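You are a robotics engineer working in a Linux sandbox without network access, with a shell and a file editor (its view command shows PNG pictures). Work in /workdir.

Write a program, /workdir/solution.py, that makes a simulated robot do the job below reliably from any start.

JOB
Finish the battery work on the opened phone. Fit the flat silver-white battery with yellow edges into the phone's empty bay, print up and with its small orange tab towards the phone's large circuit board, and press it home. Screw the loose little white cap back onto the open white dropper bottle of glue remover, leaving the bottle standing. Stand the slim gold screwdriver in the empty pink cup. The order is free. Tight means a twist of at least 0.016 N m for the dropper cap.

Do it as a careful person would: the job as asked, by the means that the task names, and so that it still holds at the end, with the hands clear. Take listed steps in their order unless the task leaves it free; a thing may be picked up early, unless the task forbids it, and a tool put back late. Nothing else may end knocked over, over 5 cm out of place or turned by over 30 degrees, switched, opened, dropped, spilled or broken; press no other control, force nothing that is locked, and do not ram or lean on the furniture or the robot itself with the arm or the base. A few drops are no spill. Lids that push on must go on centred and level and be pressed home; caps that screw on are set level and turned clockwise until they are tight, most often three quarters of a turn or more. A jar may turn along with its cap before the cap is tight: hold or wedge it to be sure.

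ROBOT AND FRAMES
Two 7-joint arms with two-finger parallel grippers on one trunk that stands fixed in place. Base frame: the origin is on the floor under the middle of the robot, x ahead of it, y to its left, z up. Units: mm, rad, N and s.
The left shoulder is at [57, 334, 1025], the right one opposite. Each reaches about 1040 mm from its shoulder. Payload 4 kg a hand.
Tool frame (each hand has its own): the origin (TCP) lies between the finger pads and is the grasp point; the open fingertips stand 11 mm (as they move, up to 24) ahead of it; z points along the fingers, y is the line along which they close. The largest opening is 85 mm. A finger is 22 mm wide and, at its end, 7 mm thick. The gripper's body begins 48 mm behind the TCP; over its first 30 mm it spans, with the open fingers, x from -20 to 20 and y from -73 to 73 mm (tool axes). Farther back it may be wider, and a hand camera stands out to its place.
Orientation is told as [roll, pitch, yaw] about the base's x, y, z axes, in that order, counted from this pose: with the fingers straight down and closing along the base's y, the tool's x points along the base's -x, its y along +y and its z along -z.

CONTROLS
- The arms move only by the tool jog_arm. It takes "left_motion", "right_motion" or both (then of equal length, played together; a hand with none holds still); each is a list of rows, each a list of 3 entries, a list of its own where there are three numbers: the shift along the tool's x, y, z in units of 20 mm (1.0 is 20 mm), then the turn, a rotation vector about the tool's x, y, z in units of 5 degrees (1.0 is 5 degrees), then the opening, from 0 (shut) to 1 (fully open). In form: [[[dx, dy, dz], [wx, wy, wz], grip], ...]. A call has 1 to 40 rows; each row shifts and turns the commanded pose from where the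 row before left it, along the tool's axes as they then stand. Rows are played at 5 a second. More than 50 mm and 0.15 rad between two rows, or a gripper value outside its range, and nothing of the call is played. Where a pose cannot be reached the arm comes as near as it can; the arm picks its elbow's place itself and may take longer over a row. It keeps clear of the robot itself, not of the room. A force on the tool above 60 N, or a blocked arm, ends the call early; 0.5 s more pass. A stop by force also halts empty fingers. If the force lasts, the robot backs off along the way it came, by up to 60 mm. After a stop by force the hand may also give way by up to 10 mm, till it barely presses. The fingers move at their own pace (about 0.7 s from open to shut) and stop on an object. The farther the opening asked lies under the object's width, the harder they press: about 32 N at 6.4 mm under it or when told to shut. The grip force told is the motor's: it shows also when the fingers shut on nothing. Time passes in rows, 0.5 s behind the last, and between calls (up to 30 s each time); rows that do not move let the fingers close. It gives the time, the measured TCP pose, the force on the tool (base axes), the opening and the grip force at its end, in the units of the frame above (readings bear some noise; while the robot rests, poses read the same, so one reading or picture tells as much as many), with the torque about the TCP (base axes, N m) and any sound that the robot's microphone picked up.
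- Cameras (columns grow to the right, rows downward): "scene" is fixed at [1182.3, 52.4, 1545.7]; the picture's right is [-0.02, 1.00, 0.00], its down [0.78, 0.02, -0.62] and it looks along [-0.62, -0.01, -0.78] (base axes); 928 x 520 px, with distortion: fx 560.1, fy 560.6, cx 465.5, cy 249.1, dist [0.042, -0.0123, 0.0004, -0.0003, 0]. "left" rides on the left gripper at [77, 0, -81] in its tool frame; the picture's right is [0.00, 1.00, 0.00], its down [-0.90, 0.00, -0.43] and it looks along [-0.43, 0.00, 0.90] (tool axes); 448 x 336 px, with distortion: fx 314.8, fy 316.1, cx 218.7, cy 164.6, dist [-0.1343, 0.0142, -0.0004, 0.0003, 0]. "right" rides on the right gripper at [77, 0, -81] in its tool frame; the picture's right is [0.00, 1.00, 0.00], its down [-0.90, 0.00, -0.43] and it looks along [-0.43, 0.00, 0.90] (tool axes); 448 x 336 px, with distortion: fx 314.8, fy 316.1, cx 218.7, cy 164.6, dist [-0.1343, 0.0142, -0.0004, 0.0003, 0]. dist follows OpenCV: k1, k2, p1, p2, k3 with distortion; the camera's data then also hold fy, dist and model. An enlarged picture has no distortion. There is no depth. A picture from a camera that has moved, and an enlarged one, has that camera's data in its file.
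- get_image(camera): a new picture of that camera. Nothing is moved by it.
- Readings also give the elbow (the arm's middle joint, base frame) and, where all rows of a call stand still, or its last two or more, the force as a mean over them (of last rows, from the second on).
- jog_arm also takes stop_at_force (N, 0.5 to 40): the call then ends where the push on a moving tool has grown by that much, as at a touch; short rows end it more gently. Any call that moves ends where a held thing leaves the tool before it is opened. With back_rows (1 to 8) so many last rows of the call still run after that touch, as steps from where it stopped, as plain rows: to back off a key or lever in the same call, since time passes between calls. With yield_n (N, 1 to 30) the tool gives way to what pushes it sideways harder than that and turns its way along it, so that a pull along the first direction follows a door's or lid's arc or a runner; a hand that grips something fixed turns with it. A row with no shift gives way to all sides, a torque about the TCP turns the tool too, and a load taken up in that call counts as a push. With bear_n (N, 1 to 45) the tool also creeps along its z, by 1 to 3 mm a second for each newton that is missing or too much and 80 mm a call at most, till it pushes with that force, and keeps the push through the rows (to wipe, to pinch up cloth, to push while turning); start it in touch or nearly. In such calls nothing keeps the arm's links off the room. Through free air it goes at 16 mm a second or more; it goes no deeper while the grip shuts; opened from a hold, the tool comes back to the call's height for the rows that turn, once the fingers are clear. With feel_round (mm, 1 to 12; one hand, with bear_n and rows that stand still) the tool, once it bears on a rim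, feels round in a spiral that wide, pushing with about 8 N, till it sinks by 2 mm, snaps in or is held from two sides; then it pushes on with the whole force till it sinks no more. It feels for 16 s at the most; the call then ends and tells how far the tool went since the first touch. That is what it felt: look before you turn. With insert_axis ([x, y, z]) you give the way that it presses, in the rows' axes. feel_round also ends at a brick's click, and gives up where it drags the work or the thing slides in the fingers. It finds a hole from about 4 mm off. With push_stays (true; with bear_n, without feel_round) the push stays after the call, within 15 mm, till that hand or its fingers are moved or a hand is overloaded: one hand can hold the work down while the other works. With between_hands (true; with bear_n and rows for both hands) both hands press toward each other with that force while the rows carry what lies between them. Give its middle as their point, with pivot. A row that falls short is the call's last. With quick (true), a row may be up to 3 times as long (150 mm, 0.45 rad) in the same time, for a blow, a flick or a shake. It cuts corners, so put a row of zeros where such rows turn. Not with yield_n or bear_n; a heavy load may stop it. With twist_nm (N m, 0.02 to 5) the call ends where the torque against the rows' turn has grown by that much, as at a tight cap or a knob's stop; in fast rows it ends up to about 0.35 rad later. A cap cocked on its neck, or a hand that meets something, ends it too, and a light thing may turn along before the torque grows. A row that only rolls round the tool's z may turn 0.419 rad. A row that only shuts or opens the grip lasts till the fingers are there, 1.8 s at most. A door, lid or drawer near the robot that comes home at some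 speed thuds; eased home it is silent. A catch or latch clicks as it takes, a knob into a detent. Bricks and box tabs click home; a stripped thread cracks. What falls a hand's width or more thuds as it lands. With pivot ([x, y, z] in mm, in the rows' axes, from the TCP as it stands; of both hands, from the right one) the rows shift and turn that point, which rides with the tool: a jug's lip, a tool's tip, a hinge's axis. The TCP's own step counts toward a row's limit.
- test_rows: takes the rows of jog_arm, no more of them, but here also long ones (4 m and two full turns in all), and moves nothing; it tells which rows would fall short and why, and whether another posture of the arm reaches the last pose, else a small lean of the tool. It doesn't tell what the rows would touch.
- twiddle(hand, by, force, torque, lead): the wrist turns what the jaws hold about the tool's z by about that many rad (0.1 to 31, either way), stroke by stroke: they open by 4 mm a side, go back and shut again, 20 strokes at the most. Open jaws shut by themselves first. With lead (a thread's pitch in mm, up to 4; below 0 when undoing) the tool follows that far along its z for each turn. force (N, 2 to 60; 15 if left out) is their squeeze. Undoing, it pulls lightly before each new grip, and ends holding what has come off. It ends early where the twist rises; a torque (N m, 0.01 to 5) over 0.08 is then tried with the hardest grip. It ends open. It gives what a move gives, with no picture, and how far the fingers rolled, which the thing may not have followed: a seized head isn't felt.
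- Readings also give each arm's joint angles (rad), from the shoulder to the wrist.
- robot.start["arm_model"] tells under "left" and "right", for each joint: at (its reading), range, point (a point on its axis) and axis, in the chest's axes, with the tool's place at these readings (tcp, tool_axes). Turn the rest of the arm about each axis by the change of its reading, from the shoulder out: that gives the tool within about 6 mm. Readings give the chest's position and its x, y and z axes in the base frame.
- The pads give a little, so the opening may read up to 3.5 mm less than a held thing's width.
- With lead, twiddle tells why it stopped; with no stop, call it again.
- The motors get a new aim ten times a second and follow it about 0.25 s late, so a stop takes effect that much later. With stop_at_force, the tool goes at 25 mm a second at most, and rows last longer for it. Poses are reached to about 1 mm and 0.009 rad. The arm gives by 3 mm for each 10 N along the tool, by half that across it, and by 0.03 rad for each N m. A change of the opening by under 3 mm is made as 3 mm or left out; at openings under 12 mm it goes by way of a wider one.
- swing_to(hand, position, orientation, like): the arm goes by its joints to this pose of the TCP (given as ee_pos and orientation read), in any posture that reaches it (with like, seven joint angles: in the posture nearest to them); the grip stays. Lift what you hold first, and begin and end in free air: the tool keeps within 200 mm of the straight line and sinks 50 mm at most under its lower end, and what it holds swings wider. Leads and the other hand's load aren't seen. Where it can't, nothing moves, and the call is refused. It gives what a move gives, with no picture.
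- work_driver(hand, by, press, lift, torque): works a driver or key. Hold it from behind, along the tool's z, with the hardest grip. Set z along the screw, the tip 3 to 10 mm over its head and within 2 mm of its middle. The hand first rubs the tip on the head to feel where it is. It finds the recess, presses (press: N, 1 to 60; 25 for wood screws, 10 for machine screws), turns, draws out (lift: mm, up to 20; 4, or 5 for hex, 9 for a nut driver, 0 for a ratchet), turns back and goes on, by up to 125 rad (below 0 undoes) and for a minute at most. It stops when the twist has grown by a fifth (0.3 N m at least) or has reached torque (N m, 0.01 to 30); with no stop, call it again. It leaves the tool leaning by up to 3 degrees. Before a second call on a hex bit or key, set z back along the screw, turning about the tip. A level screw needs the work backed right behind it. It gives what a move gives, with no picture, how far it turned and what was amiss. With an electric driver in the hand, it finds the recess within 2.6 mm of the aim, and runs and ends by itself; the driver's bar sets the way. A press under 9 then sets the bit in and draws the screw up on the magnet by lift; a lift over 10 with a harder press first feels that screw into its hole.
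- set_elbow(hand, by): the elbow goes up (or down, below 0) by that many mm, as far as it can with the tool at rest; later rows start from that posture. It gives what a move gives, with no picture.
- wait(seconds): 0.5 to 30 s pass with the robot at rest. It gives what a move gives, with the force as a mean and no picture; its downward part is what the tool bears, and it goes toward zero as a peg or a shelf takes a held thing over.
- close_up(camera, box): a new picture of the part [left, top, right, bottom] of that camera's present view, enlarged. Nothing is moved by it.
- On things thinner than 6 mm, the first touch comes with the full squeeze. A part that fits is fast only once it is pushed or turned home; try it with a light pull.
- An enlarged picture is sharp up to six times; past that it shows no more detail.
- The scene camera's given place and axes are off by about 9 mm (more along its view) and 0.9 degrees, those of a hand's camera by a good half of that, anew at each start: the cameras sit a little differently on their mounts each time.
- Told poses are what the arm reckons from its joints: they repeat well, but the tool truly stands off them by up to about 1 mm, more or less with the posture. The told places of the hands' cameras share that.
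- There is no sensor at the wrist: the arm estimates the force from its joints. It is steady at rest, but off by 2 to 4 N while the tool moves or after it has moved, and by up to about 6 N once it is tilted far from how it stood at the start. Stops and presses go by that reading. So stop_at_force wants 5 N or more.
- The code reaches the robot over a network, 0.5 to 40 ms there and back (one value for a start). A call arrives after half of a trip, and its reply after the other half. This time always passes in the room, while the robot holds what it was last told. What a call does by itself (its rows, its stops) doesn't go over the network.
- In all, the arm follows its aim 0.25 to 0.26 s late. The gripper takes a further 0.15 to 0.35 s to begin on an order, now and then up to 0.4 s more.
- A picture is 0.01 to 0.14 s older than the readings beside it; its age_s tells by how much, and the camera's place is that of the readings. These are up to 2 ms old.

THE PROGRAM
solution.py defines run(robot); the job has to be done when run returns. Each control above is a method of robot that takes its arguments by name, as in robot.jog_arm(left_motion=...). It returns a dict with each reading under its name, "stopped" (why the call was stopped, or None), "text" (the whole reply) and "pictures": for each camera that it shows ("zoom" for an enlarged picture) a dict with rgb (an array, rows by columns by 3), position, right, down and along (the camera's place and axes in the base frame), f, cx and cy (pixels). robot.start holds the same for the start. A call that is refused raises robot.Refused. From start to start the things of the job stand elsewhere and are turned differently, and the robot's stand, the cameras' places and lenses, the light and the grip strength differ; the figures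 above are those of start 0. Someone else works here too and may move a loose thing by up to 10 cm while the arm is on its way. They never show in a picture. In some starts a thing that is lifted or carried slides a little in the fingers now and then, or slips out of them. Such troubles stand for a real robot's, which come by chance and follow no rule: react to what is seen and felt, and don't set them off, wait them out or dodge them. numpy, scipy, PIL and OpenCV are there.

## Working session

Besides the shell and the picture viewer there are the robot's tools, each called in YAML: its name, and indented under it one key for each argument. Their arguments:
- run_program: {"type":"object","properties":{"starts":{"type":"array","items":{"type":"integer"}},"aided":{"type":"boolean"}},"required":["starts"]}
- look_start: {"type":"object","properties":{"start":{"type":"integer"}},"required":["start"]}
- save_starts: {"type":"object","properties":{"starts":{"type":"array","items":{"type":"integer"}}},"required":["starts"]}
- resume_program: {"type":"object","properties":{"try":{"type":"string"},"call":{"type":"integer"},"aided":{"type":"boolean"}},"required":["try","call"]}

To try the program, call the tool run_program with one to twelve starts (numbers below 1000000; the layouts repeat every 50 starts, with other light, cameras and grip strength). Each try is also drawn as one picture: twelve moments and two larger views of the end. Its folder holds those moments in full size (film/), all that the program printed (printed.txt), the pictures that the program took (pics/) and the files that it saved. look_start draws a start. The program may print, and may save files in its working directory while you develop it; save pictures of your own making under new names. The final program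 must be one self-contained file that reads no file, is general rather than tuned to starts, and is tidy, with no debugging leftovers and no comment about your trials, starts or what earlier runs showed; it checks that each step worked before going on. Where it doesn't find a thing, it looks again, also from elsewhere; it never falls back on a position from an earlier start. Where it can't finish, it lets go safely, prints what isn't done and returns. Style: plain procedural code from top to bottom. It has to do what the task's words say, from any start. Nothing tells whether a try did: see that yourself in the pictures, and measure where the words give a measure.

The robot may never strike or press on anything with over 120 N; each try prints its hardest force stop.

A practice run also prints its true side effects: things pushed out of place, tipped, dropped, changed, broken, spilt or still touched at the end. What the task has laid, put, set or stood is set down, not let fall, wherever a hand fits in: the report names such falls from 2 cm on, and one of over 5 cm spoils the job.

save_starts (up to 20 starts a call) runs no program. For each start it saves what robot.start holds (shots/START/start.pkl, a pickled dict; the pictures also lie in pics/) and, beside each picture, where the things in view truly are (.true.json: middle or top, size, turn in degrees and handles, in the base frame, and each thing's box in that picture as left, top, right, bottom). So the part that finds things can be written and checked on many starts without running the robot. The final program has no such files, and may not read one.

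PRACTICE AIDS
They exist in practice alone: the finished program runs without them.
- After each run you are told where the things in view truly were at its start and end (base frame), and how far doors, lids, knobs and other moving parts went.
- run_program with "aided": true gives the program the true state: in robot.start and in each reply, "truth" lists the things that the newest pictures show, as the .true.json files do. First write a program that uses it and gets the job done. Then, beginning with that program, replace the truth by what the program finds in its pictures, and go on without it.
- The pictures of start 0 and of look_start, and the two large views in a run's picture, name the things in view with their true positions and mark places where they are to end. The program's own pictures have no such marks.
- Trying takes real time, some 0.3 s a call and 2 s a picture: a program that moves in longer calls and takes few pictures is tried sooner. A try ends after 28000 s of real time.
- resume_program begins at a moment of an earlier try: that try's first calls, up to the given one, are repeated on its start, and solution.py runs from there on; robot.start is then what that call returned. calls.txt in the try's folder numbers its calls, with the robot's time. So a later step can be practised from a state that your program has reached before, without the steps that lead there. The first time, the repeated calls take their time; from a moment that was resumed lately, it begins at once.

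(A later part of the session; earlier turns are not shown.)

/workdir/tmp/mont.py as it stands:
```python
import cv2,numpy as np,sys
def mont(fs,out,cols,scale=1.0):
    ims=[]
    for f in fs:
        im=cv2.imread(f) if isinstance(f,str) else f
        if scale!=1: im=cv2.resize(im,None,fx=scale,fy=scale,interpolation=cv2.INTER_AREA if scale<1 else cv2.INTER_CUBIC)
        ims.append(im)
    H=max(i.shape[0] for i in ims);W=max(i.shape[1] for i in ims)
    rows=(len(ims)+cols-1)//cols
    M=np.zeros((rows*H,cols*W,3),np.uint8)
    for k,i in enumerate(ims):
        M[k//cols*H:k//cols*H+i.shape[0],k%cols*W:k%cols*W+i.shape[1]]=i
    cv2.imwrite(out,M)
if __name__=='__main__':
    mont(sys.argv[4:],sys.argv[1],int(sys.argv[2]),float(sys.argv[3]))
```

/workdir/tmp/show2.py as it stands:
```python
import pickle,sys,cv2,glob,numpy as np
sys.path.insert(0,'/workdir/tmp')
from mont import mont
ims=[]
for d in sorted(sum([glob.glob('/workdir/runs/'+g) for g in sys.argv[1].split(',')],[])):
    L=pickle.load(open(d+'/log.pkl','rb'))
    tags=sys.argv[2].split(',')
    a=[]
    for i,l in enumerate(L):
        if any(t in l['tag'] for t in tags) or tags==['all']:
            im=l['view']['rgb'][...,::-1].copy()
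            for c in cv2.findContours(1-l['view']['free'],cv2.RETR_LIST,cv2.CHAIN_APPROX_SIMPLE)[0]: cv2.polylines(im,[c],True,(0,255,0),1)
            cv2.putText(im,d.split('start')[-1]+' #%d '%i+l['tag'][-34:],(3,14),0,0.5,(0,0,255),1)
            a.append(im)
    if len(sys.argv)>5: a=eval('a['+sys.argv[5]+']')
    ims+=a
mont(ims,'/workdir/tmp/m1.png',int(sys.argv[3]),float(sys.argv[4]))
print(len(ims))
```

```bash
cd /workdir && cat > tmp/o.sh <<'EOF'
#!/bin/bash
# brief view of a run's log: hides the routine search lines
cat /workdir/runs/$1/out.txt | grep -v -E "^ *(tile|> locate|confirm .* True|fit (fingers|mat)|fit_mount)" | grep -v -E "^ {6,}best" | sed -E 's/ +/ /2g; s/\[ /[/g; s/-0\. /0 /g' | cut -c1-${2:-150}
EOF
chmod +x tmp/o.sh; cat runs/022_start2/out.txt | grep -v -E "^ *(tile|> locate|confirm .* True)" | sed -E 's/ +/ /2g; s/\[ /[/g' | cut -c1-150
```

```text
TRUTH phone [901.0, -87.0, 772.0] -99.0 4 t None
TRUTH bottle [944.0, 150.0, 779.0] -49.0 0 t None
TRUTH driver [825.0, -203.0, 767.0] 0.0 90 t None
TRUTH cap [840.0, 150.0, 770.0] -90.0 0 t None
> survey t 0.0 call None
  TRUTH battery [867.0, 35.0, 765.0] -90.0 0 t 0.0
      TRUTH cup [907.0, -193.0, 793.0] -115.0 0 t 7.2
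    fit fingers 7 ([-2.44 2.31 4.68] E[0.4 0.4 -0.2] 0.89) #6
  fit_mount ( ) [876.93 -20.3 765. ] -> [-0.01 0. 0.01 -2.34 -1.83 -4.7 ] t 26.5
  fit mat 7 ([902.31 -74.4 762.18] E[-0. -0. 1.6] 0.69) #6
survey  -> True t 26.5
      best bottle ([853.76 -98.1 762.18] E[-0. 0. -0.] 0.19) #9
    sight -> None t 32.8
      best bottle ([854.48 -90.7 762.18] E[0. -0. -0.] 0.15) #10
    sight -> None t 34.8
  confirm bottle -> False t 34.8
      best bottle ([917.5 -67.6 762.18] E[-0. 0. -0.] 0.30) #14
    sight -> None t 42.9
      best bottle ([917.68 -60.87 762.18] E[-0. -0. 0.] 0.10) #15
    sight -> None t 45.1
  confirm bottle -> False t 45.1
      best bottle ([944.39 149.81 759.18] E[-0.1 -0. 0. ] 0.59) #21
      best bottle ([943.99 149.94 759.18] E[-0.1 0. -0. ] 0.58) #22
locate bottle -> True t 65.6
      best cap ([840.06 150.34 759.18] E[0. -0. -0.] 0.72) #25
      best cap ([840.01 150.31 759.18] E[0. -0. -0.] 0.72) #26
locate cap -> True t 73.0
      best phone ([889.52 -84.94 768.49] E[0.2 -3.2 -9.1] 0.94) #29
      best phone ([889.81 -86.13 766.92] E[0.4 -3.9 -8.8] 0.92) #30
locate phone -> True t 83.0
      best cup ([907.56 -193.64 762.22] E[-0.1 -0.1 0. ] 0.96) #33
      best cup ([907.14 -193.26 762.06] E[-0. 0. 0.] 0.94) #34
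locate cup -> True t 92.5
> fit_battery t 92.5 call 73
        best battery ([861.09 34.78 765.69] E[-1.1 -0.2 -0.4] 0.96) #40
        best battery ([860.79 34.12 764.95] E[-0.1 -0.3 -0.1] 0.97) #41
  locate battery -> True t 111.7
  seat_offset -> ([-45.73 113.68 -6.05] [-1.03 2.94 8.76]) t 111.7
  > pick_battery t 111.7 call 87
        best phone ([889.02 -85.81 769.9 ] E[0.3 -3.3 -9.3] 0.91) #42
    still_there phone -> True t 115.4
        best battery ([860.72 34.29 767.37] E[-0. 0.7 -0.2] 0.97) #43
    still_there battery -> True t 117.4
    feel False went [-0.2 -0.2 -7.3] heel [861.9 34.6 763.4] F [-0.5, 0.0, 3.3]
  pick_battery -> ([-9.77 -0. 14.68] E[180. -45. 0.]) t 137.4
  > lay_battery t 137.4 call 108
    TRUTH battery [867.0, 35.0, 785.0] -90.0 0 t 137.4
    TRUTH battery [894.0, -86.0, 787.0] -99.0 4 t 138.9
    fit boards 1 ([888.95 -86. 769.85] E[0.3 -3.3 -9.4] 0.88) #44
    best battery ([888.02 -86.65 788.89] E[0.1 -1.2 -9. ] 0.93) #44
      TRUTH battery [894.0, -85.0, 782.0] -99.0 6 t 142.0
    TRUTH battery [894.0, -85.0, 777.0] -99.0 7 t 148.7
    feel False went [0. 0.1 -5.8] heel [888.3 -84.4 775. ] F [0.5, 0.2, 2.8]
    TRUTH battery [892.0, -87.0, 774.0] -101.0 4 t 151.0
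  lay_battery -> True t 153.1
        best battery ([886.26 -86.68 774.11] E[0.9 -4.2 -11.2] 0.95) #51
        best battery ([885.48 -87.04 773.67] E[1.3 -3.9 -11. ] 0.96) #52
  locate battery -> True t 177.1
  seat_offset -> ([-0.84 -1.08 -1.09] [0.46 -0.89 -1.73]) t 177.1
  > press_battery t 177.1 call 138
    feel True went [-0.1 -0.4 -4.9] heel [887.3 -86.1 776.2] F [-0.3, -0.3, 1.3]
    TRUTH phone [899.0, -89.0, 772.0] -100.0 4 t 186.4
    HEARD snap 191.4
  press_battery -> True t 191.4
  TRUTH phone [894.0, -86.0, 772.0] -98.0 3 t 191.4
  TRUTH battery [887.0, -85.0, 773.0] -99.0 3 t 191.4
fit_battery  -> True t 195.6
> close_bottle t 201.1 call 148
        best bottle ([944.78 149.81 759.18] E[-0.1 -0. 0. ] 0.62) #54
        best bottle ([943.78 150.1 759.18] E[-0.1 0. -0. ] 0.58) #55
  locate bottle -> True t 207.8
        best cap ([840.59 150.11 759.18] E[0. -0. -0.] 0.70) #57
        best cap ([840.02 150.09 759.18] E[0. -0. -0.] 0.72) #58
  locate cap -> True t 213.2
  > pick_cap t 213.2 call 160
        best cap ([840.75 149.85 759.18] E[0. 0. 0.] 0.79) #59
    still_there cap -> True t 215.3
    feel False went [0.3 0.1 -3.7] heel [840.4 150. 759.7] F [-1.9, -0.4, 3.2]
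  pick_cap -> ([-12.19 -0. 26.07] 45.00) t 229.7
  > set_cap_on t 229.7 call 173
    TRUTH cap [840.0, 149.0, 783.0] -90.0 0 t 229.7
      TRUTH cap [912.0, 143.0, 816.0] -62.0 0 t 230.8
      best cap ([912.78 142.75 805.44] E[1.2 -0.7 -0. ] 0.44) #60
    sight -> None t 233.1
        best bottle ([944.75 149.03 759.19] E[-0.1 0. -0. ] 0.51) #61
    still_there bottle -> True t 233.1
    TRUTH cap [944.0, 149.0, 816.0] -63.0 0 t 233.1
      TRUTH cap [944.0, 149.0, 813.0] -63.0 0 t 237.3
    feel True went [0.8 0.2 -2.3] heel [945.6 148.7 802. ] F [1.0, -0.3, 0.9]
  set_cap_on -> True t 244.6
  > screw_stroke t 244.6 call 186
    TRUTH cap [944.0, 148.0, 810.0] -113.0 1 t 245.7
  screw_stroke -> [945.8 149. 801.67] t 251.8
  > screw_cap t 251.8 call 190
      best cap ([945.83 147.84 798.2 ] E[0. -0. -0.] 0.71) #62
    > screw_stroke t 263.5 call 200
    screw_stroke -> [945.01 148.56 801.1 ] t 270.9
      best cap ([945.05 147.93 798.19] E[-0. -0. 0.] 0.72) #63
    > screw_stroke t 282.4 call 214
    screw_stroke -> [945.13 147.99 800.8 ] t 289.8
      best cap ([945.36 147.96 798.19] E[0. -0. -0.] 0.74) #64
    > screw_stroke t 301.5 call 228
    screw_stroke -> [945.39 147.89 800.99] t 309.1
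      best cap ([945.3 147.47 798.19] E[0. -0. -0.] 0.74) #65
    > screw_stroke t 320.6 call 242
      TRUTH bottle [944.0, 147.0, 780.0] -58.0 0 t 325.2
    screw_stroke -> [944.57 147.59 800.96] t 328.7
      best cap ([944.37 146.88 798.19] E[0. -0. -0.] 0.74) #66
    > screw_stroke t 340.4 call 256
    screw_stroke -> [943.33 146.81 800.91] t 348.4
      best cap ([943.61 144.93 798.19] E[0. -0. -0.] 0.77) #67
    TRUTH cap [943.0, 145.0, 809.0] -5.0 1 t 358.0
    > screw_stroke t 359.9 call 270
      TRUTH bottle [943.0, 144.0, 779.0] -60.0 0 t 364.8
    screw_stroke -> [943.18 144.34 800.9 ] t 368.4
      best cap ([943.63 143.31 798.19] E[0. -0. -0.] 0.81) #68
    > screw_stroke t 380.1 call 284
      TRUTH bottle [941.0, 142.0, 779.0] -90.0 0 t 381.8
      TRUTH cap [941.0, 142.0, 809.0] -105.0 1 t 381.8
      TRUTH cap [943.0, 144.0, 809.0] -105.0 1 t 384.9
    screw_stroke -> [943.24 143.39 799.91] t 388.5
      best cap ([942.77 142.12 798.19] E[0. -0. -0.] 0.79) #69
    > screw_stroke t 400.2 call 298
      TRUTH cap [940.0, 141.0, 809.0] -149.0 1 t 401.9
      TRUTH cap [942.0, 143.0, 809.0] -149.0 2 t 405.0
    screw_stroke -> [942.07 142.6 801.57] t 408.9
      best cap ([941.03 140.43 798.19] E[-0. -0. 0.] 0.75) #70
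    > screw_stroke t 420.5 call 312
      TRUTH cap [940.0, 141.0, 809.0] -146.0 1 t 420.5
      TRUTH bottle [939.0, 139.0, 779.0] 179.0 0 t 422.2
      TRUTH cap [938.0, 139.0, 809.0] 164.0 1 t 422.2
      TRUTH cap [941.0, 141.0, 809.0] 163.0 1 t 425.4
    screw_stroke -> [941.2 140.09 801.48] t 429.1
  screw_cap -> True t 429.1
    best bottle ([939.59 140.16 759.19] E[0.1 -0. -0. ] 0.49) #71
    fit cap 1 ([939.57 140.07 797.56] E[0.2 -0. -0. ] 0.79) #71
  cap_height -> 38.37 t 438.6
close_bottle  -> True t 438.6
> put_driver_away t 454.6 call 322
        best cup ([907.75 -193.93 762.22] E[-0.1 -0.1 0. ] 0.96) #73
        best cup ([907.29 -193.11 762.01] E[-0. -0. -0.] 0.94) #74
  locate cup -> True t 463.1
        best driver ([825.79 -203.4 766.82] E[0.1 89.8 89.9] 0.94) #76
        best driver ([824.52 -202.6 766.69] E[0.3 89.4 89.7] 0.94) #77
  locate driver -> True t 470.5
  > pick_driver t 477.3 call 336
        best driver ([824.83 -202.88 766.67] E[0.3 89.4 89.6] 0.92) #78
    still_there driver -> True t 480.7
        best cup ([907.34 -193.01 762.17] E[-0.2 -0.1 0. ] 0.93) #79
    still_there cup -> True t 480.7
    feel True went [1.4 -0.3 -6.2] heel [824.8 -260.7 765.5] F [-0.7, -0.5, 2.7]
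  pick_driver -> ([47.01 0. 21.97] E[-94.1 -77.1 -85.5]) t 494.5
  > stand_driver t 494.5 call 349
    TRUTH driver [825.0, -203.0, 834.0] -1.0 92 t 494.5
    TRUTH driver [929.0, -191.0, 882.0] 113.0 28 t 496.6
      best driver ([934.17 -195.18 875.77] E[176.1 31.6 -5.7] 0.61) #80
    sight -> None t 501.2
        best cup ([907.22 -192.95 762.13] E[-0.2 -0.2 0. ] 0.93) #81
    still_there cup -> True t 501.2
    TRUTH driver [918.0, -192.0, 819.0] 113.0 27 t 502.5
    TRUTH driver [917.0, -191.0, 813.0] 112.0 31 t 505.2
  stand_driver -> True t 509.6
    best cup ([907.5 -193.81 762.2 ] E[-0.1 -0.1 0. ] 0.92) #82
    best driver ([920.11 -193.16 806.81] E[178.7 -33.3 -170. ] 0.91) #82
  driver_in_cup -> True t 521.6
put_driver_away  -> True t 521.6
END 528.7 calls 365 pics 83 real 847
   phone [894.0, -86.0, 772.0] -98.0 3
   bottle [940.0, 140.0, 779.0] 179.0 0
   driver [917.0, -191.0, 813.0] 112.0 31
   cap [940.0, 140.0, 809.0] 164.0 0
   battery [887.0, -85.0, 773.0] -99.0 3
   cup [907.0, -193.0, 793.0] -115.0 0
```

```bash
cd /workdir && cat runs/022_start1/out.txt | grep -v -E "^ *(tile|> locate|confirm .* True)" | grep -v -E "^ {8}best (cup|phone)" | sed -E 's/ +/ /2g; s/\[ /[/g' | cut -c1-150 | sed -n '20,400p' | awk '/> close_bottle/{f=1} {print}' | head -190
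```

```text
    sight -> None t 44.5
  confirm bottle -> False t 44.5
      best bottle ([864.33 224.72 759.11] E[0. -0.1 -0. ] 0.55) #19
      best bottle ([864.45 225. 759.12] E[0.1 -0. -0. ] 0.56) #20
locate bottle -> True t 58.0
      best cap ([788.33 293.89 759.11] E[0. 0. 0.] 0.36) #22
    sight -> None t 61.6
      best cap ([791.43 290.88 759.11] E[0. -0. -0.] 0.17) #23
    sight -> None t 63.7
  confirm cap -> False t 63.7
      best cap ([789.89 199.91 759.11] E[0. -0. -0.] 0.58) #25
      best cap ([790.09 199.69 759.11] E[0. -0. -0.] 0.65) #26
locate cap -> True t 69.4
      best phone ([839.26 -35.12 768.51] E[0.1 -3. -9.2] 0.94) #29
      best phone ([838.86 -36.01 768.24] E[0.1 -3.4 -9.2] 0.94) #30
locate phone -> True t 79.4
      best cup ([825.08 -159.78 762.01] E[-0.1 -0.1 0. ] 0.95) #33
      best cup ([824.83 -159.92 761.96] E[-0. 0. -0.] 0.93) #34
locate cup -> True t 88.8
> fit_battery t 88.8 call 73
        best battery ([810.37 84.77 765.89] E[-1.1 0. -0.5] 0.96) #40
        best battery ([810.69 83.83 765.3 ] E[-0.2 -0.2 -0.2] 0.97) #41
  locate battery -> True t 108.1
  seat_offset -> ([-46.31 113.73 -5.92] [-1.06 2.9 8.77]) t 108.1
  > pick_battery t 108.1 call 87
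    still_there phone -> True t 111.1
        best battery ([810.16 84.9 766.29] E[-0. 2.1 -0.1] 0.98) #43
    still_there battery -> True t 113.2
    feel False went [0.1 -0.3 -6.5] heel [811.9 84.5 762.6] F [-1.4, 0.8, 3.2]
  pick_battery -> ([-10.89 -0. 15.22] E[180. -36. 0.]) t 128.9
  > lay_battery t 128.9 call 103
    TRUTH battery [817.0, 76.0, 765.0] -92.0 0 t 128.9
    STOPPED: stopped in row 4 (left hand): the held thing left the tool; the commanded pose is now the measured o 130.0
    MOVE FAILED left ([810.7 84.5 805.87] E[180. -33.9 -0.2]) at ([810.4 85.1 805.6] E[180. -33.9 -0.2]) [0.6 1.07 0.45 1.12 -0.3 0.46 -0.24]
  lay_battery -> False t 130.0
        best battery ([810.27 76.14 765.83] E[-1.7 -0.2 -2.8] 0.96) #45
        best battery ([810.51 75.69 765.47] E[-0.1 -0.2 -2.4] 0.97) #46
  locate battery -> True t 140.7
  seat_offset -> ([-43.79 104.62 -6.3 ] [-1.79 3.05 6.23]) t 140.7
  > pick_battery t 140.7 call 112
    still_there phone -> True t 143.5
        best battery ([810.41 76.49 766.43] E[0. 1.8 -2.4] 0.97) #48
    still_there battery -> True t 145.6
    feel False went [-0.2 -0.3 -6.2] heel [811.9 76.2 762.5] F [-2.4, 2.0, 3.1]
  pick_battery -> ([-9.99 -0. 15.18] E[180. -36. 0.]) t 166.3
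  > lay_battery t 166.3 call 133
    TRUTH battery [818.0, 76.0, 785.0] -92.0 0 t 166.3
    TRUTH battery [838.0, -15.0, 777.0] -98.0 4 t 167.8
    STOPPED: stopped in row 10 (left hand): the held thing left the tool; the commanded pose is now the measured 170.2
    MOVE FAILED left ([833.99 -33.97 805.45] E[-179.5 -39.8 -9.3]) at ([832.7 -30.4 805.8] E[-179.5 -39.5 -8.8]) [0.66 1.19 0.39 0.89 -0.12 0.46 -0.39
  lay_battery -> False t 170.2
        best battery ([755.08 -1.52 767.6 ] E[1.5 6.2 170. ] 0.44) #51
      sight -> None t 181.4
        best battery ([754.21 -3.3 762.42] E[2.4 -17.6 -8.3] 0.44) #52
      sight -> None t 183.6
    confirm battery -> False t 183.6
        best battery ([754.11 -2.72 762.21] E[2.6 -17.8 -8.2] 0.44) #54
      sight -> None t 188.7
        best battery ([754.04 -3.51 762.2 ] E[2.7 -17.8 -8.2] 0.44) #55
      sight -> None t 190.8
    confirm battery -> False t 190.8
        best battery ([754.6 -1.65 768.2 ] E[1.3 6.3 170.1] 0.44) #59
      sight -> None t 202.1
        best battery ([754.27 -3.4 761.96] E[2.3 -17.7 -8.3] 0.44) #60
      sight -> None t 204.2
    confirm battery -> False t 204.2
        MOVE FAILED left ([697.33 -102.39 927.54] E[180. -62. -4.4]) at ([682.4 -46.9 935.2] E[-179.9 -62. -1.2]) [0.89 0.8 0.13 1.62 -1.36 -0.64 0.78
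      travel left -> False t 216.9
    face [854.68 -118.68 766.31] -> False t 216.9
  locate battery -> False t 221.9
fit_battery  -> False t 221.9
The battery is not home in the phone.
> close_bottle t 234.2 call 177
        best bottle ([864.26 225.21 759.11] E[0.1 -0. -0. ] 0.55) #68
        best bottle ([864.28 224.53 759.12] E[0.1 -0.1 -0. ] 0.63) #69
  locate bottle -> True t 240.7
        best cap ([790.17 199.73 759.11] E[-0. -0. -0.] 0.61) #71
        best cap ([790.25 199.65 759.11] E[0. -0. -0.] 0.70) #72
  locate cap -> True t 246.2
  > pick_cap t 246.2 call 189
        best cap ([789.82 199.76 759.11] E[-0. -0. -0.] 0.69) #73
    still_there cap -> True t 248.5
    feel True went [-0.1 0.1 -3.3] heel [789.3 199.9 759.8] F [-1.9, 0.5, -0.7]
  pick_cap -> ([-11.9 -0. 26.57] 40.00) t 264.7
  > set_cap_on t 264.7 call 203
    TRUTH cap [790.0, 200.0, 783.0] -90.0 0 t 264.7
      TRUTH cap [833.0, 215.0, 817.0] -62.0 1 t 265.8
      best cap ([833.24 215.17 805.9 ] E[-0.3 0. -0. ] 0.63) #74
        best bottle ([864.19 225.2 759.11] E[0. -0.1 -0. ] 0.62) #75
    still_there bottle -> True t 267.8
    TRUTH cap [865.0, 225.0, 817.0] -62.0 0 t 267.8
      TRUTH cap [865.0, 225.0, 813.0] -62.0 1 t 269.9
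    feel False went [0.1 -0.7 -2.6] heel [863.5 224.6 802.1] F [-0.3, 2.2, 2.1]
  set_cap_on -> False t 279.0
  TRUTH bottle [864.0, 224.0, 829.0] 63.0 1 t 279.0
  TRUTH cap [864.0, 224.0, 861.0] -62.0 1 t 279.0
  TRUTH bottle [860.0, 179.0, 772.0] -8.0 90 t 280.8
  TRUTH cap [855.0, 147.0, 772.0] -8.0 90 t 280.8
        best bottle ([877.85 310.04 759.11] E[-0. -0. 0.] 0.33) #80
      sight -> None t 292.6
        best bottle ([877.35 300.11 759.11] E[0. -0. -0.] 0.19) #81
      sight -> None t 294.7
    confirm bottle -> False t 294.7
        best bottle ([898.61 -58.43 773.03] E[-0. -0. 0.] 0.36) #88
      sight -> None t 310.1
        best bottle ([898.43 -59.12 773.03] E[-0. -0. 0.] 0.18) #89
      sight -> None t 312.2
    confirm bottle -> False t 312.2
        best bottle ([796.46 -51. 773.04] E[-0. -0. 0.] 0.26) #91
      sight -> None t 316.0
        best bottle ([809.79 -42.06 773.04] E[0. -0. -0.] 0.06) #92
      sight -> None t 318.1
    confirm bottle -> False t 318.1
        best bottle ([966.04 -209.55 759.11] E[0.1 -0. -0. ] 0.22) #94
      sight -> None t 322.3
        best bottle ([952.65 -198.78 759.11] E[-0. 0. -0.] 0.25) #95
      sight -> None t 324.8
    confirm bottle -> False t 324.8
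        best bottle ([747.14 -109.39 759.11] E[-0. 0. -0.] 0.06) #108
      sight -> None t 355.6
        best bottle ([734.03 -94.04 759.11] E[-0. 0. -0.] 0.26) #109
      sight -> None t 357.7
    confirm bottle -> False t 357.7
        MOVE FAILED left ([809.58 -71.88 870.32] E[180. -62. -0.7]) at ([783.9 -51.2 867.8] E[-179.8 -62. 0. ]) [1.15 1.24 0.97 1.31 -0.09 0.07 -0.99]
      travel left -> False t 390.3
    face [905.95 -76.64 794.03] -> False t 390.3
        best bottle ([852.46 -58.4 773.04] E[-0. 0. -0.] 0.38) #122
      sight -> None t 392.5
        best bottle ([853.74 -49.74 773.04] E[0. 0. 0.] 0.09) #123
      sight -> None t 394.6
    confirm bottle -> False t 394.6
        best bottle ([800.22 -51. 773.03] E[-0. 0. -0.] 0.28) #125
      sight -> None t 400.0
        best bottle ([796.04 -51.54 773.03] E[-0. -0. 0.] 0.09) #126
      sight -> None t 402.2
    confirm bottle -> False t 402.2
        MOVE FAILED left ([813.08 -156.78 859.4 ] E[180. -62. -5.5]) at ([799.5 -117.9 857.3] E[-179.8 -61.8 -16.5]) [0.97 1.17 0.66 1.24 -0.11 -0.13 
      travel left -> False t 406.4
    face [908.71 -169.6 783.11] -> False t 406.4
        MOVE FAILED left ([709.11 -153.96 859.4 ] E[180. -62. -9.1]) at ([799.5 -117.9 857.3] E[-179.8 -61.8 -16.5]) [0.97 1.17 0.66 1.24 -0.11 -0.13 
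      travel left -> False t 408.8
    face [803.76 -172.72 783.11] -> False t 408.8
  locate bottle -> False t 408.8
close_bottle  -> False t 408.8
The cap is not tight on the bottle.
> put_driver_away t 415.7 call 333
  locate cup -> True t 423.6
        best driver ([775.13 -152.5 766.68] E[0.1 89.6 89.9] 0.95) #133
        best driver ([774.82 -152.7 766.7 ] E[0.1 89.6 89.9] 0.94) #134
  locate driver -> True t 430.8
  > pick_driver t 437.5 call 347
        best driver ([774.16 -152.23 766.55] E[0.5 89.4 89.8] 0.94) #135
    still_there driver -> True t 440.8
    still_there cup -> True t 440.8
    feel True went [1.2 -0.3 -3.2] heel [773.4 -210.8 767.9] F [1.2, -0.1, 0.9]
    TRUTH driver [778.0, -153.0, 767.0] 6.0 90 t 447.2
  pick_driver -> None t 449.2
  locate cup -> True t 461.9
        best driver ([778.71 -151.71 766.67] E[-0.4 89.6 95.4] 0.95) #141
        best driver ([778.58 -152.17 766.66] E[-0.2 89.5 95.2] 0.95) #142
  locate driver -> True t 470.0
  > pick_driver t 474.9 call 373
        best driver ([778.23 -151.51 766.55] E[0.1 89.4 95.5] 0.94) #143
    still_there driver -> True t 478.2
    still_there cup -> True t 478.2
    feel True went [1.3 0.8 -1.9] heel [782.9 -208.5 769.3] F [0.3, 0.4, 0.2]
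    TRUTH driver [778.0, -153.0, 770.0] 19.0 95 t 485.2
  pick_driver -> None t 487.2
  TRUTH driver [778.0, -152.0, 767.0] 8.0 90 t 487.2
  STOPPED: stopped in row 3 (right hand): the held thing left the tool; the commanded pose is now the measured 488.1
  locate cup -> True t 499.0
        best driver ([778.75 -151.13 766.7 ] E[0.9 89.7 99. ] 0.95) #149
        best driver ([778.63 -151.53 766.73] E[0.9 89.8 99. ] 0.94) #150
  locate driver -> True t 506.4
  > pick_driver t 511.3 call 400
        best driver ([778.03 -150.67 766.59] E[0.7 89.5 98.6] 0.94) #151
    still_there driver -> True t 514.5
    still_there cup -> True t 514.5
    feel True went [1.3 0.9 -1. ] heel [784.3 -208.1 770.4] F [0.9, 0.4, 1.3]
    TRUTH driver [779.0, -152.0, 770.0] 25.0 94 t 525.4
  pick_driver -> None t 527.7
  TRUTH driver [777.0, -152.0, 767.0] 11.0 90 t 527.7
  STOPPED: stopped in row 3 (right hand): the held thing left the tool; the commanded pose is now the measured 528.6
  locate cup -> True t 539.3
        best driver ([777.34 -150.71 766.68] E[-0.4 89.7 100.4] 0.95) #157
        best driver ([777.01 -151.12 766.67] E[-0.2 89.7 100.2] 0.95) #158
  locate driver -> True t 546.7
  > pick_driver t 551.5 call 431
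        best driver ([776.67 -150.53 766.56] E[-0.1 89.5 100.5] 0.94) #159
    still_there driver -> True t 554.8
```

```bash
cd /workdir && for d in 016_start4 016_start6 016_start8; do echo $d; grep -h "^tilt" runs/$d/printed.txt runs/$d/out.txt 2>/dev/null | cut -c1-130; done; grep -n "tile battery" runs/022_start1/out.txt | sed -n 3,20p | cut -c1-120; python tmp/show2.py 022_start1 all 4 1 "47:51" 
```

```text
016_start4
tilt 38 ask 60.5 corner 762.9 w 62.8 F 19 | 2.0 0 | 3.0 0 | 2.0 0 | 2.0 0
tilt 25 ask 52.0 corner 763.3 w 62.8 F 28 | 2.0 0 | 2.0 0 | 2.0 0 | 1.0 0
tilt 38 ask 52.0 corner 763.2 w 62.8 F 29 | 1.0 0 | 2.0 0 | 2.0 0 | 2.0 0
tilt 25 ask 60.5 corner 763.6 w 62.8 F 20 | 2.0 0 | 2.0 0 | 2.0 0 | 2.0 0
tilt 38 ask 60.5 corner 763.2 w 62.8 F 19 | 2.0 0 | 2.0 0 | 2.0 0 | 2.0 0
tilt 25 ask 52.0 corner 763.6 w 62.8 F 28 | 1.0 0 | 2.0 0 | 2.0 0 | 1.0 0
tilt 38 ask 52.0 corner 763.3 w 62.8 F 29 | 1.0 0 | 1.0 0 | 2.0 0 | 1.0 0
tilt 25 ask 60.5 corner 763.3 w 63.2 F 19 | 2.0 0 | 2.0 0 | 1.0 0 | 2.0 0
tilt 38 ask 60.5 corner 763.4 w 62.8 F 19 | 2.0 0 | 2.0 0 | 2.0 0 | 2.0 0
tilt 25 ask 52.0 corner 763.3 w 62.8 F 28 | -27.0 0 LOST 1.5 stopped in row 6 (le
tilt 38 ask 52.0 corner 763.4 w 62.8 F 28 | 1.0 0 | 2.0 0 | 2.0 0 | 1.0 0
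tilt 25 ask 60.5 corner 763.7 w 62.8 F 19 | 1.0 0 | 2.0 0 | 1.0 0 | 2.0 0
016_start6
tilt 38 ask 60.5 corner 763.3 w 62.9 F 19 | 2.0 0 | 2.0 0 | 2.0 0 | 2.0 0
tilt 25 ask 52.0 corner 762.8 w 62.9 F 33 | 3.0 0 | 2.0 0 | 2.0 0 | 2.0 0
tilt 38 ask 52.0 corner 763.3 w 62.9 F 34 | 2.0 0 | 2.0 0 | 2.0 0 | 2.0 0
tilt 25 ask 60.5 corner 763.6 w 62.9 F 19 | 2.0 0 | 2.0 0 | 2.0 0 | 2.0 0
tilt 38 ask 60.5 corner 763.7 w 62.9 F 19 | 2.0 0 | 2.0 0 | 1.0 0 | 2.0 0
tilt 25 ask 52.0 corner 763.1 w 62.9 F 33 | 3.0 0 | 3.0 0 | 3.0 0 | 3.0 0
tilt 38 ask 52.0 corner 763.5 w 62.9 F 34 | 2.0 0 | 1.0 0 | 1.0 0 | 1.0 0
tilt 25 ask 60.5 corner 763.8 w 62.9 F 20 | -27.0 0 LOST 1.3 stopped in row 5 (le
tilt 38 ask 60.5 corner 763.6 w 62.9 F 20 | 2.0 0 | 2.0 0 | 2.0 0 | 1.0 0
tilt 25 ask 52.0 corner 763.4 w 62.9 F 32 | 2.0 0 | 2.0 0 | 2.0 0 | 2.0 0
tilt 38 ask 52.0 corner 763.2 w 62.9 F 34 | 2.0 0 | 2.0 0 | 2.0 0 | 2.0 0
tilt 25 ask 60.5 corner 763.8 w 62.9 F 19 | 2.0 0 | 2.0 0 | 2.0 0 | 1.0 0
016_start8
tilt 38 ask 60.5 corner 763.6 w 62.8 F 18 | 2.0 0 | 2.0 0 | 1.0 0 | 2.0 0
tilt 25 ask 52.0 corner 763.3 w 62.8 F 25 | 2.0 0 | 1.0 0 | 2.0 0 | 2.0 0
tilt 38 ask 52.0 corner 763.3 w 62.8 F 26 | 2.0 0 | 1.0 0 | 1.0 0 | 2.0 0
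tilt 25 ask 60.5 corner 763.3 w 62.8 F 17 | 2.0 0 | 2.0 0 | 2.0 0 | 2.0 0
tilt 38 ask 60.5 corner 763.4 w 62.8 F 17 | 1.0 0 | 2.0 0 | 2.0 0 | -3.0 0 LOST 6.2 stopped in row 4 (le
tilt 25 ask 52.0 corner 764.0 w 62.8 F 25 | -27.0 0 LOST 1.7 stopped in row 7 (le
tilt 38 ask 52.0 corner 763.7 w 62.8 F 25 | 1.0 0 | 2.0 0 | 1.0 0 | 1.0 0
tilt 25 ask 60.5 corner 763.3 w 62.8 F 18 | 2.0 0 | 2.0 0 | 2.0 0 | 1.0 0
tilt 38 ask 60.5 corner 763.8 w 62.8 F 17 | 1.0 0 | 1.0 0 | 1.0 0 | 1.0 0
tilt 25 ask 52.0 corner 763.7 w 62.8 F 25 | 2.0 0 | 1.0 0 | 2.0 0 | 1.0 0
tilt 38 ask 52.0 corner 763.6 w 62.8 F 26 | 2.0 0 | 1.0 0 | 2.0 0 | 1.0 0
tilt 25 ask 60.5 corner 764.1 w 62.8 F 18 | 1.0 0 | 1.0 0 | 1.0 0 | 1.0 0
65:    tile battery ([904.14 124.89 760.19] E[ 3.7 12.9 91.8] 0.36) #37
66:    tile battery ([ 732.12 -147.12  767.67] E[  0.6   1.6 179.8] 0.12) #38
67:    tile battery ([810.56  85.33 768.41] E[ 0.2 -1.9  0.5] 0.62) #39
86:    tile battery ([810.56  78.   768.78] E[ -3.5  -1.  177.7] 0.65) #44
106:    tile battery ([832.31 -13.74 775.19] E[-0.4 -0.7 -8.9] 0.58) #49
107:    tile battery ([750.9   -1.97 774.45] E[  3.6   8.4 171.6] 0.97) #50
113:    tile battery ([751.57  -2.59 768.13] E[ -0.9   8.  171.5] 0.62) #53
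119:    tile battery ([903.25 125.82 761.02] E[ 4.2 14.4 91.8] 0.36) #56
120:    tile battery ([832.47 -14.96 774.88] E[-0.8 -2.  -9. ] 0.55) #57
121:    tile battery ([752.11  -2.44 769.3 ] E[ -2.    7.5 172. ] 0.98) #58
127:    tile battery ([829.29 -12.93 778.8 ] E[ 1.  -3.5 -8.5] 0.45) #61
128:    tile battery ([854.06 346.32 769.18] E[ -7.1   0.1 -91.6] 0.28) #62
129:    tile battery ([832.05 -13.47 777.14] E[ 2.  -1.2 -7.8] 0.49) #63
133:    tile battery ([833.88 -12.9  776.54] E[-0.4 -6.  -9.1] 0.58) #64
134:    tile battery ([910.99 -29.17 779.26] E[ -1.2   0.8 -15. ] 0.32) #65
135:    tile battery ([901.76 124.86 763.09] E[ 2.8 10.3 92.9] 0.39) #66
4
```

View /workdir/tmp/m1.png

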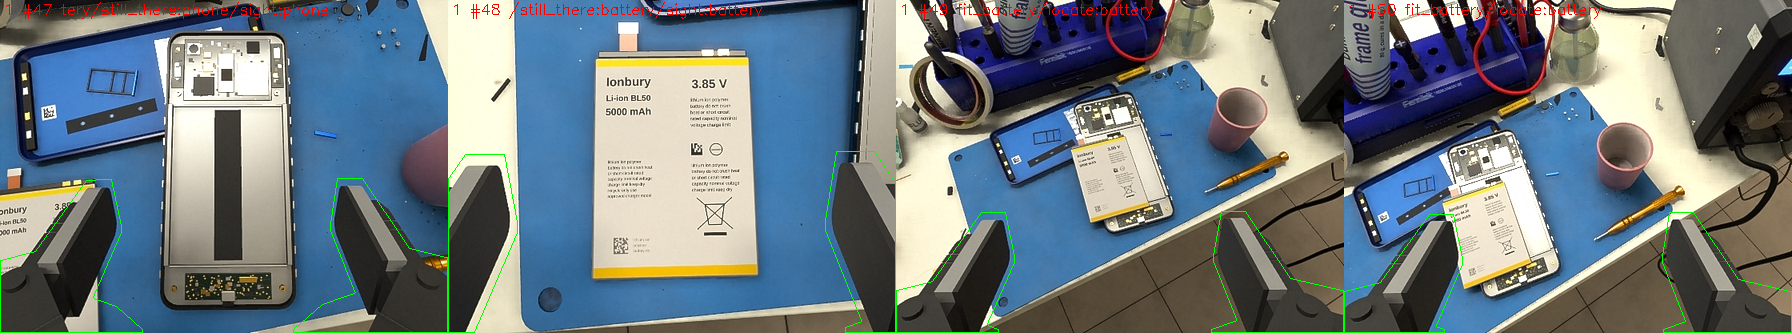

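```bash
cd /workdir; wc -l src/*.py; cat src/a_geometry.py src/b_hand.py src/c_camera.py
```

```text
   73 src/a_geometry.py
  167 src/b_hand.py
   82 src/c_camera.py
  182 src/d_models.py
   84 src/e_kinds.py
   67 src/f_mount.py
  201 src/g_bench.py
  110 src/h_battery.py
  129 src/i_cap.py
   93 src/j_driver.py
   16 src/k_run.py
 1204 total
"""Fits the battery into the phone, screws the cap onto the dropper bottle and stands the screwdriver in the cup.

Units are mm, N and degrees unless a name says otherwise; places are in the base frame.
"""
import math

import cv2
import numpy as np
from scipy.spatial.transform import Rotation


# ---------------------------------------------------------------- geometry

UP = np.array([0.0, 0.0, 1.0])
FINGERS_DOWN = np.diag([-1.0, 1.0, -1.0])


def norm(v):
    return float(np.linalg.norm(v))


def unit(v):
    return np.asarray(v, float) / norm(v)


def flat(v):
    return np.array([v[0], v[1], 0.0])


def at_height(p, z):
    return np.array([p[0], p[1], z])


def rot(rotvec):
    return Rotation.from_rotvec(rotvec).as_matrix()


def rotvec(R):
    return Rotation.from_matrix(R).as_rotvec()


def yawed(degrees):
    return rot([0, 0, math.radians(degrees)])


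def heading_of(v):
    return math.degrees(math.atan2(v[1], v[0]))


def wrapped(degrees):
    return (degrees + 180) % 360 - 180


def angle_between(Ra, Rb):
    return math.degrees(norm(rotvec(Ra.T @ Rb)))


def slope_of(R):
    """How far the z axis of R leans from the vertical."""
    return math.degrees(math.acos(min(1.0, R[2, 2])))


def bettered(errors, x, scale):
    """One Gauss-Newton step towards the least sum of squared errors."""
    now = errors(x)
    slopes = np.array([errors(x + step) - now for step in np.diag(scale * 1e-4)]).T / 1e-4
    return x - scale * np.linalg.lstsq(slopes, now, rcond=None)[0]


def lean(heading, tilt, roll=0.0):
    """Tool axes with the fingers leaning by tilt towards heading; at roll 0 the camera is on top."""
    return yawed(heading) @ rot([0, -math.radians(tilt), 0]) @ np.diag([1.0, -1.0, -1.0]) @ yawed(roll)


# ---------------------------------------------------------------- the hand and the room it needs

FULL_OPENING = 85.0
WRIST_BEHIND_TCP = 309.5
WRIST_REACH = 705.0
SHOULDERS = {"left": np.array([60.0, 330.0, 1025.0]), "right": np.array([60.0, -330.0, 1025.0])}

ARMS = {"reading": None, "heard": "", "opening": {}, "posture": {}, "camera": None, "mount": np.zeros(6)}
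THINGS = {}


def finger_end(opening):
    """How far ahead of the TCP the fingers end; they swing forward as they close."""
    return math.sqrt(57.5 ** 2 - (opening / 2 - 5.5) ** 2) - 33.0


def finger_heel(opening):
    """The edge of the finger ends that is lowest when the hand leans with its camera on top."""
    return np.array([-11.0, 0.0, finger_end(opening)])


def hand_parts(opening):
    """The hand as tapered blocks, each given by its eight corners in the tool frame."""
    end, half = finger_end(opening), opening / 2
    cuts = [(end, 11, half, half + 7), (end - 34, 11, half, half + 8), (end - 46, 14, half, half + 31),
            (end - 57, 20, half / 2, half + 31), (-62, 20, 0, max(61, half + 31)), (-95, 42, 0, 68), (-190, 45, 0, 45)]
    parts = [[[[(x, side * y, z) for x in (-thick, thick)] for y in (inner, outer)] for z, thick, inner, outer in pair]
             for pair in zip(cuts, cuts[1:]) for side in (-1, 1)]
    parts.append([[[(x, y, z) for x in (45, 95)] for y in (-24, 24)] for z in (-78, -150)])
    return np.array(parts, float)


def hand_points(opening):
    along, across, through = (np.linspace([1, 0], [0, 1], n) for n in (6, 4, 4))
    return np.einsum("ai,bj,ck,nijkd->nabcd", along, across, through, hand_parts(opening)).reshape(-1, 3)


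def gap_to(points, block):
    """The least distance from the points to an upright block with rounded sides; below 0 inside it."""
    middle, heading, half_sizes, radius, top = block
    q = np.abs((points - middle) @ yawed(heading))[:, :2] - half_sizes
    beside = np.linalg.norm(np.maximum(q, 0), axis=1) + np.minimum(q.max(1), 0) - radius
    above = points[:, 2] - top
    return np.where((beside > 0) & (above > 0), np.hypot(beside, above), np.maximum(beside, above)).min()


def clearance(points, blocks):
    return min((gap_to(points, block) for block in blocks), default=math.inf)


def reachable(hand, p, R):
    return norm(p - WRIST_BEHIND_TCP * R[:, 2] - SHOULDERS[hand]) < WRIST_REACH


def outward(hand, p):
    """The heading from the shoulder to a place."""
    return heading_of(p - SHOULDERS[hand])


# ---------------------------------------------------------------- moving

def keep(reply):
    ARMS["reading"] = reply
    ARMS["heard"] += str(reply.get("heard") or "")
    return reply


def tool_pose(hand):
    reading = ARMS["reading"]
    turn = Rotation.from_euler("xyz", reading[hand + "_orientation"]).as_matrix()
    return np.array(reading[hand + "_ee_pos"], float), turn @ FINGERS_DOWN


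def tool_point(hand, point):
    p, R = tool_pose(hand)
    return p + R @ point


def in_hand(hand, p, R):
    """A pose told in the tool frame."""
    q, Q = tool_pose(hand)
    return Q.T @ (p - q), Q.T @ R


def carried(hand, held):
    """Where a thing is that has the pose `held` in the tool frame."""
    return tool_point(hand, held[0]), tool_pose(hand)[1] @ held[1]


def carrying_to(p, R, held):
    """The tool's pose that brings the held thing to a pose."""
    return p - R @ held[1].T @ held[0], R @ held[1].T


def width(hand):
    return ARMS["reading"][hand + "_gripper_width"]


def poses_between(start, end, step=25.0, turn=6.0, about=(0.0, 0.0, 0.0)):
    """Poses that turn evenly while the tool point `about` runs along a straight line."""
    (p0, R0), (p1, R1) = start, end
    a, b = p0 + R0 @ about, p1 + R1 @ about
    count = max(1, math.ceil(max(norm(b - a) / step, angle_between(R0, R1) / turn)))
    turns = [(k / count, R0 @ rot(rotvec(R0.T @ R1) * k / count)) for k in range(1, count + 1)]
    return [(a + (b - a) * share - R @ about, R) for share, R in turns]


def follow(robot, hand, poses, rest=2, **options):
    """Plays the way from the present pose through the poses, then rests; False if the arm was stopped.

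    Rows are steps, so a push that the arm keeps up against something stays as it is.
    """
    grip = ARMS["opening"].get(hand, FULL_OPENING) / FULL_OPENING
    poses = [tool_pose(hand)] + poses
    poses += poses[-1:] * rest
    rows = [[(R0.T @ (p1 - p0) / 20).tolist(), (np.degrees(rotvec(R0.T @ R1)) / 5).tolist(), grip]
            for (p0, R0), (p1, R1) in zip(poses, poses[1:])]
    return not any(keep(robot.jog_arm(**{hand + "_motion": rows[first:first + 40]}, **options))["stopped"]
                   for first in range(0, len(rows), 40))


def move(robot, hand, p, R, step=25.0, about=(0.0, 0.0, 0.0)):
    """Goes straight to a pose; False if the arm was stopped or does not get there."""
    for _ in range(3):
        if not follow(robot, hand, poses_between(tool_pose(hand), (p, R), step, about=about)):
            return False
        if norm(tool_pose(hand)[0] - p) < 2.5 and angle_between(tool_pose(hand)[1], R) < 1.2:
            return True
    return False


def settle(robot, hand, p, R, step=8.0):
    """Goes to a pose and trims until the tool reads as being there."""
    arrived = move(robot, hand, p, R, step)
    for _ in range(6):
        q, Q = tool_pose(hand)
        if not arrived or norm(p - q) < 0.3:
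            break
        arrived = follow(robot, hand, [(q + 0.6 * (p - q), Q)], rest=1)
    return arrived


def shift(robot, hand, by, step=8.0, rest=2, **options):
    p, R = tool_pose(hand)
    return follow(robot, hand, poses_between((p, R), (p + by, R), step), rest, **options)


def feel(robot, hand, by):
    """Creeps by the given shift at the most; True if something was touched."""
    return not shift(robot, hand, by, 0.8, 0, stop_at_force=5.0) and "left the tool" not in ARMS["reading"]["stopped"]


def press_way(hand):
    """The way to aim for a press straight down: the arm stretches outward as it gives."""
    return -UP - 0.3 * unit(flat(tool_pose(hand)[0] - SHOULDERS[hand]))


def set_fingers(robot, hand, opening):
    ARMS["opening"][hand] = opening
    return follow(robot, hand, [], rest=5)


def holding(hand):
    """Whether something keeps the fingers from closing as far as they were told to."""
    return width(hand) > ARMS["opening"][hand] + 3.0


# ---------------------------------------------------------------- cameras

def as_view(picture):
    """A picture freed of lens distortion, with its camera and a mask of the pixels that show the room."""
    lens = np.array([[picture["f"], 0, picture["cx"]], [0, picture.get("fy", picture["f"]), picture["cy"]], [0, 0, 1]])
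    dist = np.array(picture.get("dist", np.zeros(5)), float)
    left, _, right = np.linalg.svd(np.column_stack([picture["right"], picture["down"], picture["along"]]))
    rgb = picture["rgb"].astype(np.float32)
    return {"rgb": cv2.undistort(rgb, lens, dist), "free": cv2.undistort(np.ones(rgb.shape[:2], np.float32), lens, dist),
            "position": np.array(picture["position"], float), "axes": left @ right, "lens": lens, "dist": dist}


def remounted(view, mount):
    """The view of a camera that sits off its told place by mount (a rotation vector and a shift)."""
    return dict(view, position=view["position"] + view["axes"] @ mount[3:], axes=view["axes"] @ rot(mount[:3]))


def project(view, points):
    q = (np.asarray(points, float) - view["position"]) @ view["axes"] @ view["lens"].T
    return q[..., :2] / np.maximum(q[..., 2:], 1.0)


def camera_rays(view, pixels):
    """Unit rays through the pixels, in the camera's own axes."""
    pixels = np.asarray(pixels, float).reshape(-1, 2)
    rays = np.c_[pixels, np.ones(len(pixels))] @ np.linalg.inv(view["lens"]).T
    return rays / np.linalg.norm(rays, axis=1, keepdims=True)


def on_plane(view, pixels, z):
    rays = camera_rays(view, pixels) @ view["axes"].T
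    return view["position"] + rays * ((z - view["position"][2]) / rays[:, 2:])


def pixels_per_mm(view, p):
    return view["lens"][0, 0] / norm(p - view["position"])


def sample(image, pixels):
    pixels = np.asarray(pixels, np.float32)
    return cv2.remap(image, pixels[..., 0], pixels[..., 1], cv2.INTER_LINEAR, borderValue=0)


def in_sight(view, pixels):
    return sample(view["free"], pixels) > 0.99


def plan_grid(middle, half, mm_per_cell):
    """A square grid of places on a level plane; rows run along x and columns along y."""
    steps = np.arange(-half, half + mm_per_cell / 2, mm_per_cell)
    return middle + np.stack(np.broadcast_arrays(steps[:, None], steps[None, :], 0.0), -1)


def hand_camera(p, R):
    """The left hand's camera, which does all the close looking, as it stands with the tool at this pose."""
    camera = remounted(ARMS["camera"], ARMS["mount"])
    return dict(camera, position=p + R @ camera["position"], axes=R @ camera["axes"])


def look(robot, at=None, size=None):
    """The hand camera's whole picture, or an enlarged one `size` high around a place, with the fingers masked."""
    p, R = tool_pose("left")
    if at is None:
        picture = robot.get_image(camera="left")["pictures"]["left"]
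    else:
        camera = hand_camera(p, R)
        frame = np.array(camera["free"].shape[::-1], float)
        half = frame / 2 * np.clip(size * pixels_per_mm(camera, at) / frame[1], 1 / 6, 0.95)
        ray = unit((at - camera["position"]) @ camera["axes"])
        pixel = cv2.projectPoints(np.maximum(ray, [-1, -1, 0.7])[None], np.zeros(3), np.zeros(3), camera["lens"], camera["dist"])[0]
        middle = np.clip(pixel.ravel(), half, frame - half)
        box = [int(v) for v in np.r_[middle - half, middle + half]]
        picture = robot.close_up(camera="left", box=box)["pictures"]["zoom"]
    view = remounted(dict(as_view(picture), position=p + R @ ARMS["camera"]["position"]), ARMS["mount"])
    for part in hand_parts(width("left"))[:8]:
        corners = np.clip(project(view, part.reshape(-1, 3) @ R.T + p), -9000, 9000)
        cv2.fillConvexPoly(view["free"], cv2.convexHull(corners.astype(np.int32)), 0.0)
    margin = 2 * int(1 + pixels_per_mm(view, p)) + 1
    view["free"] = cv2.erode(view["free"], np.ones((margin, margin), np.uint8), borderValue=1.0)
    return view
```

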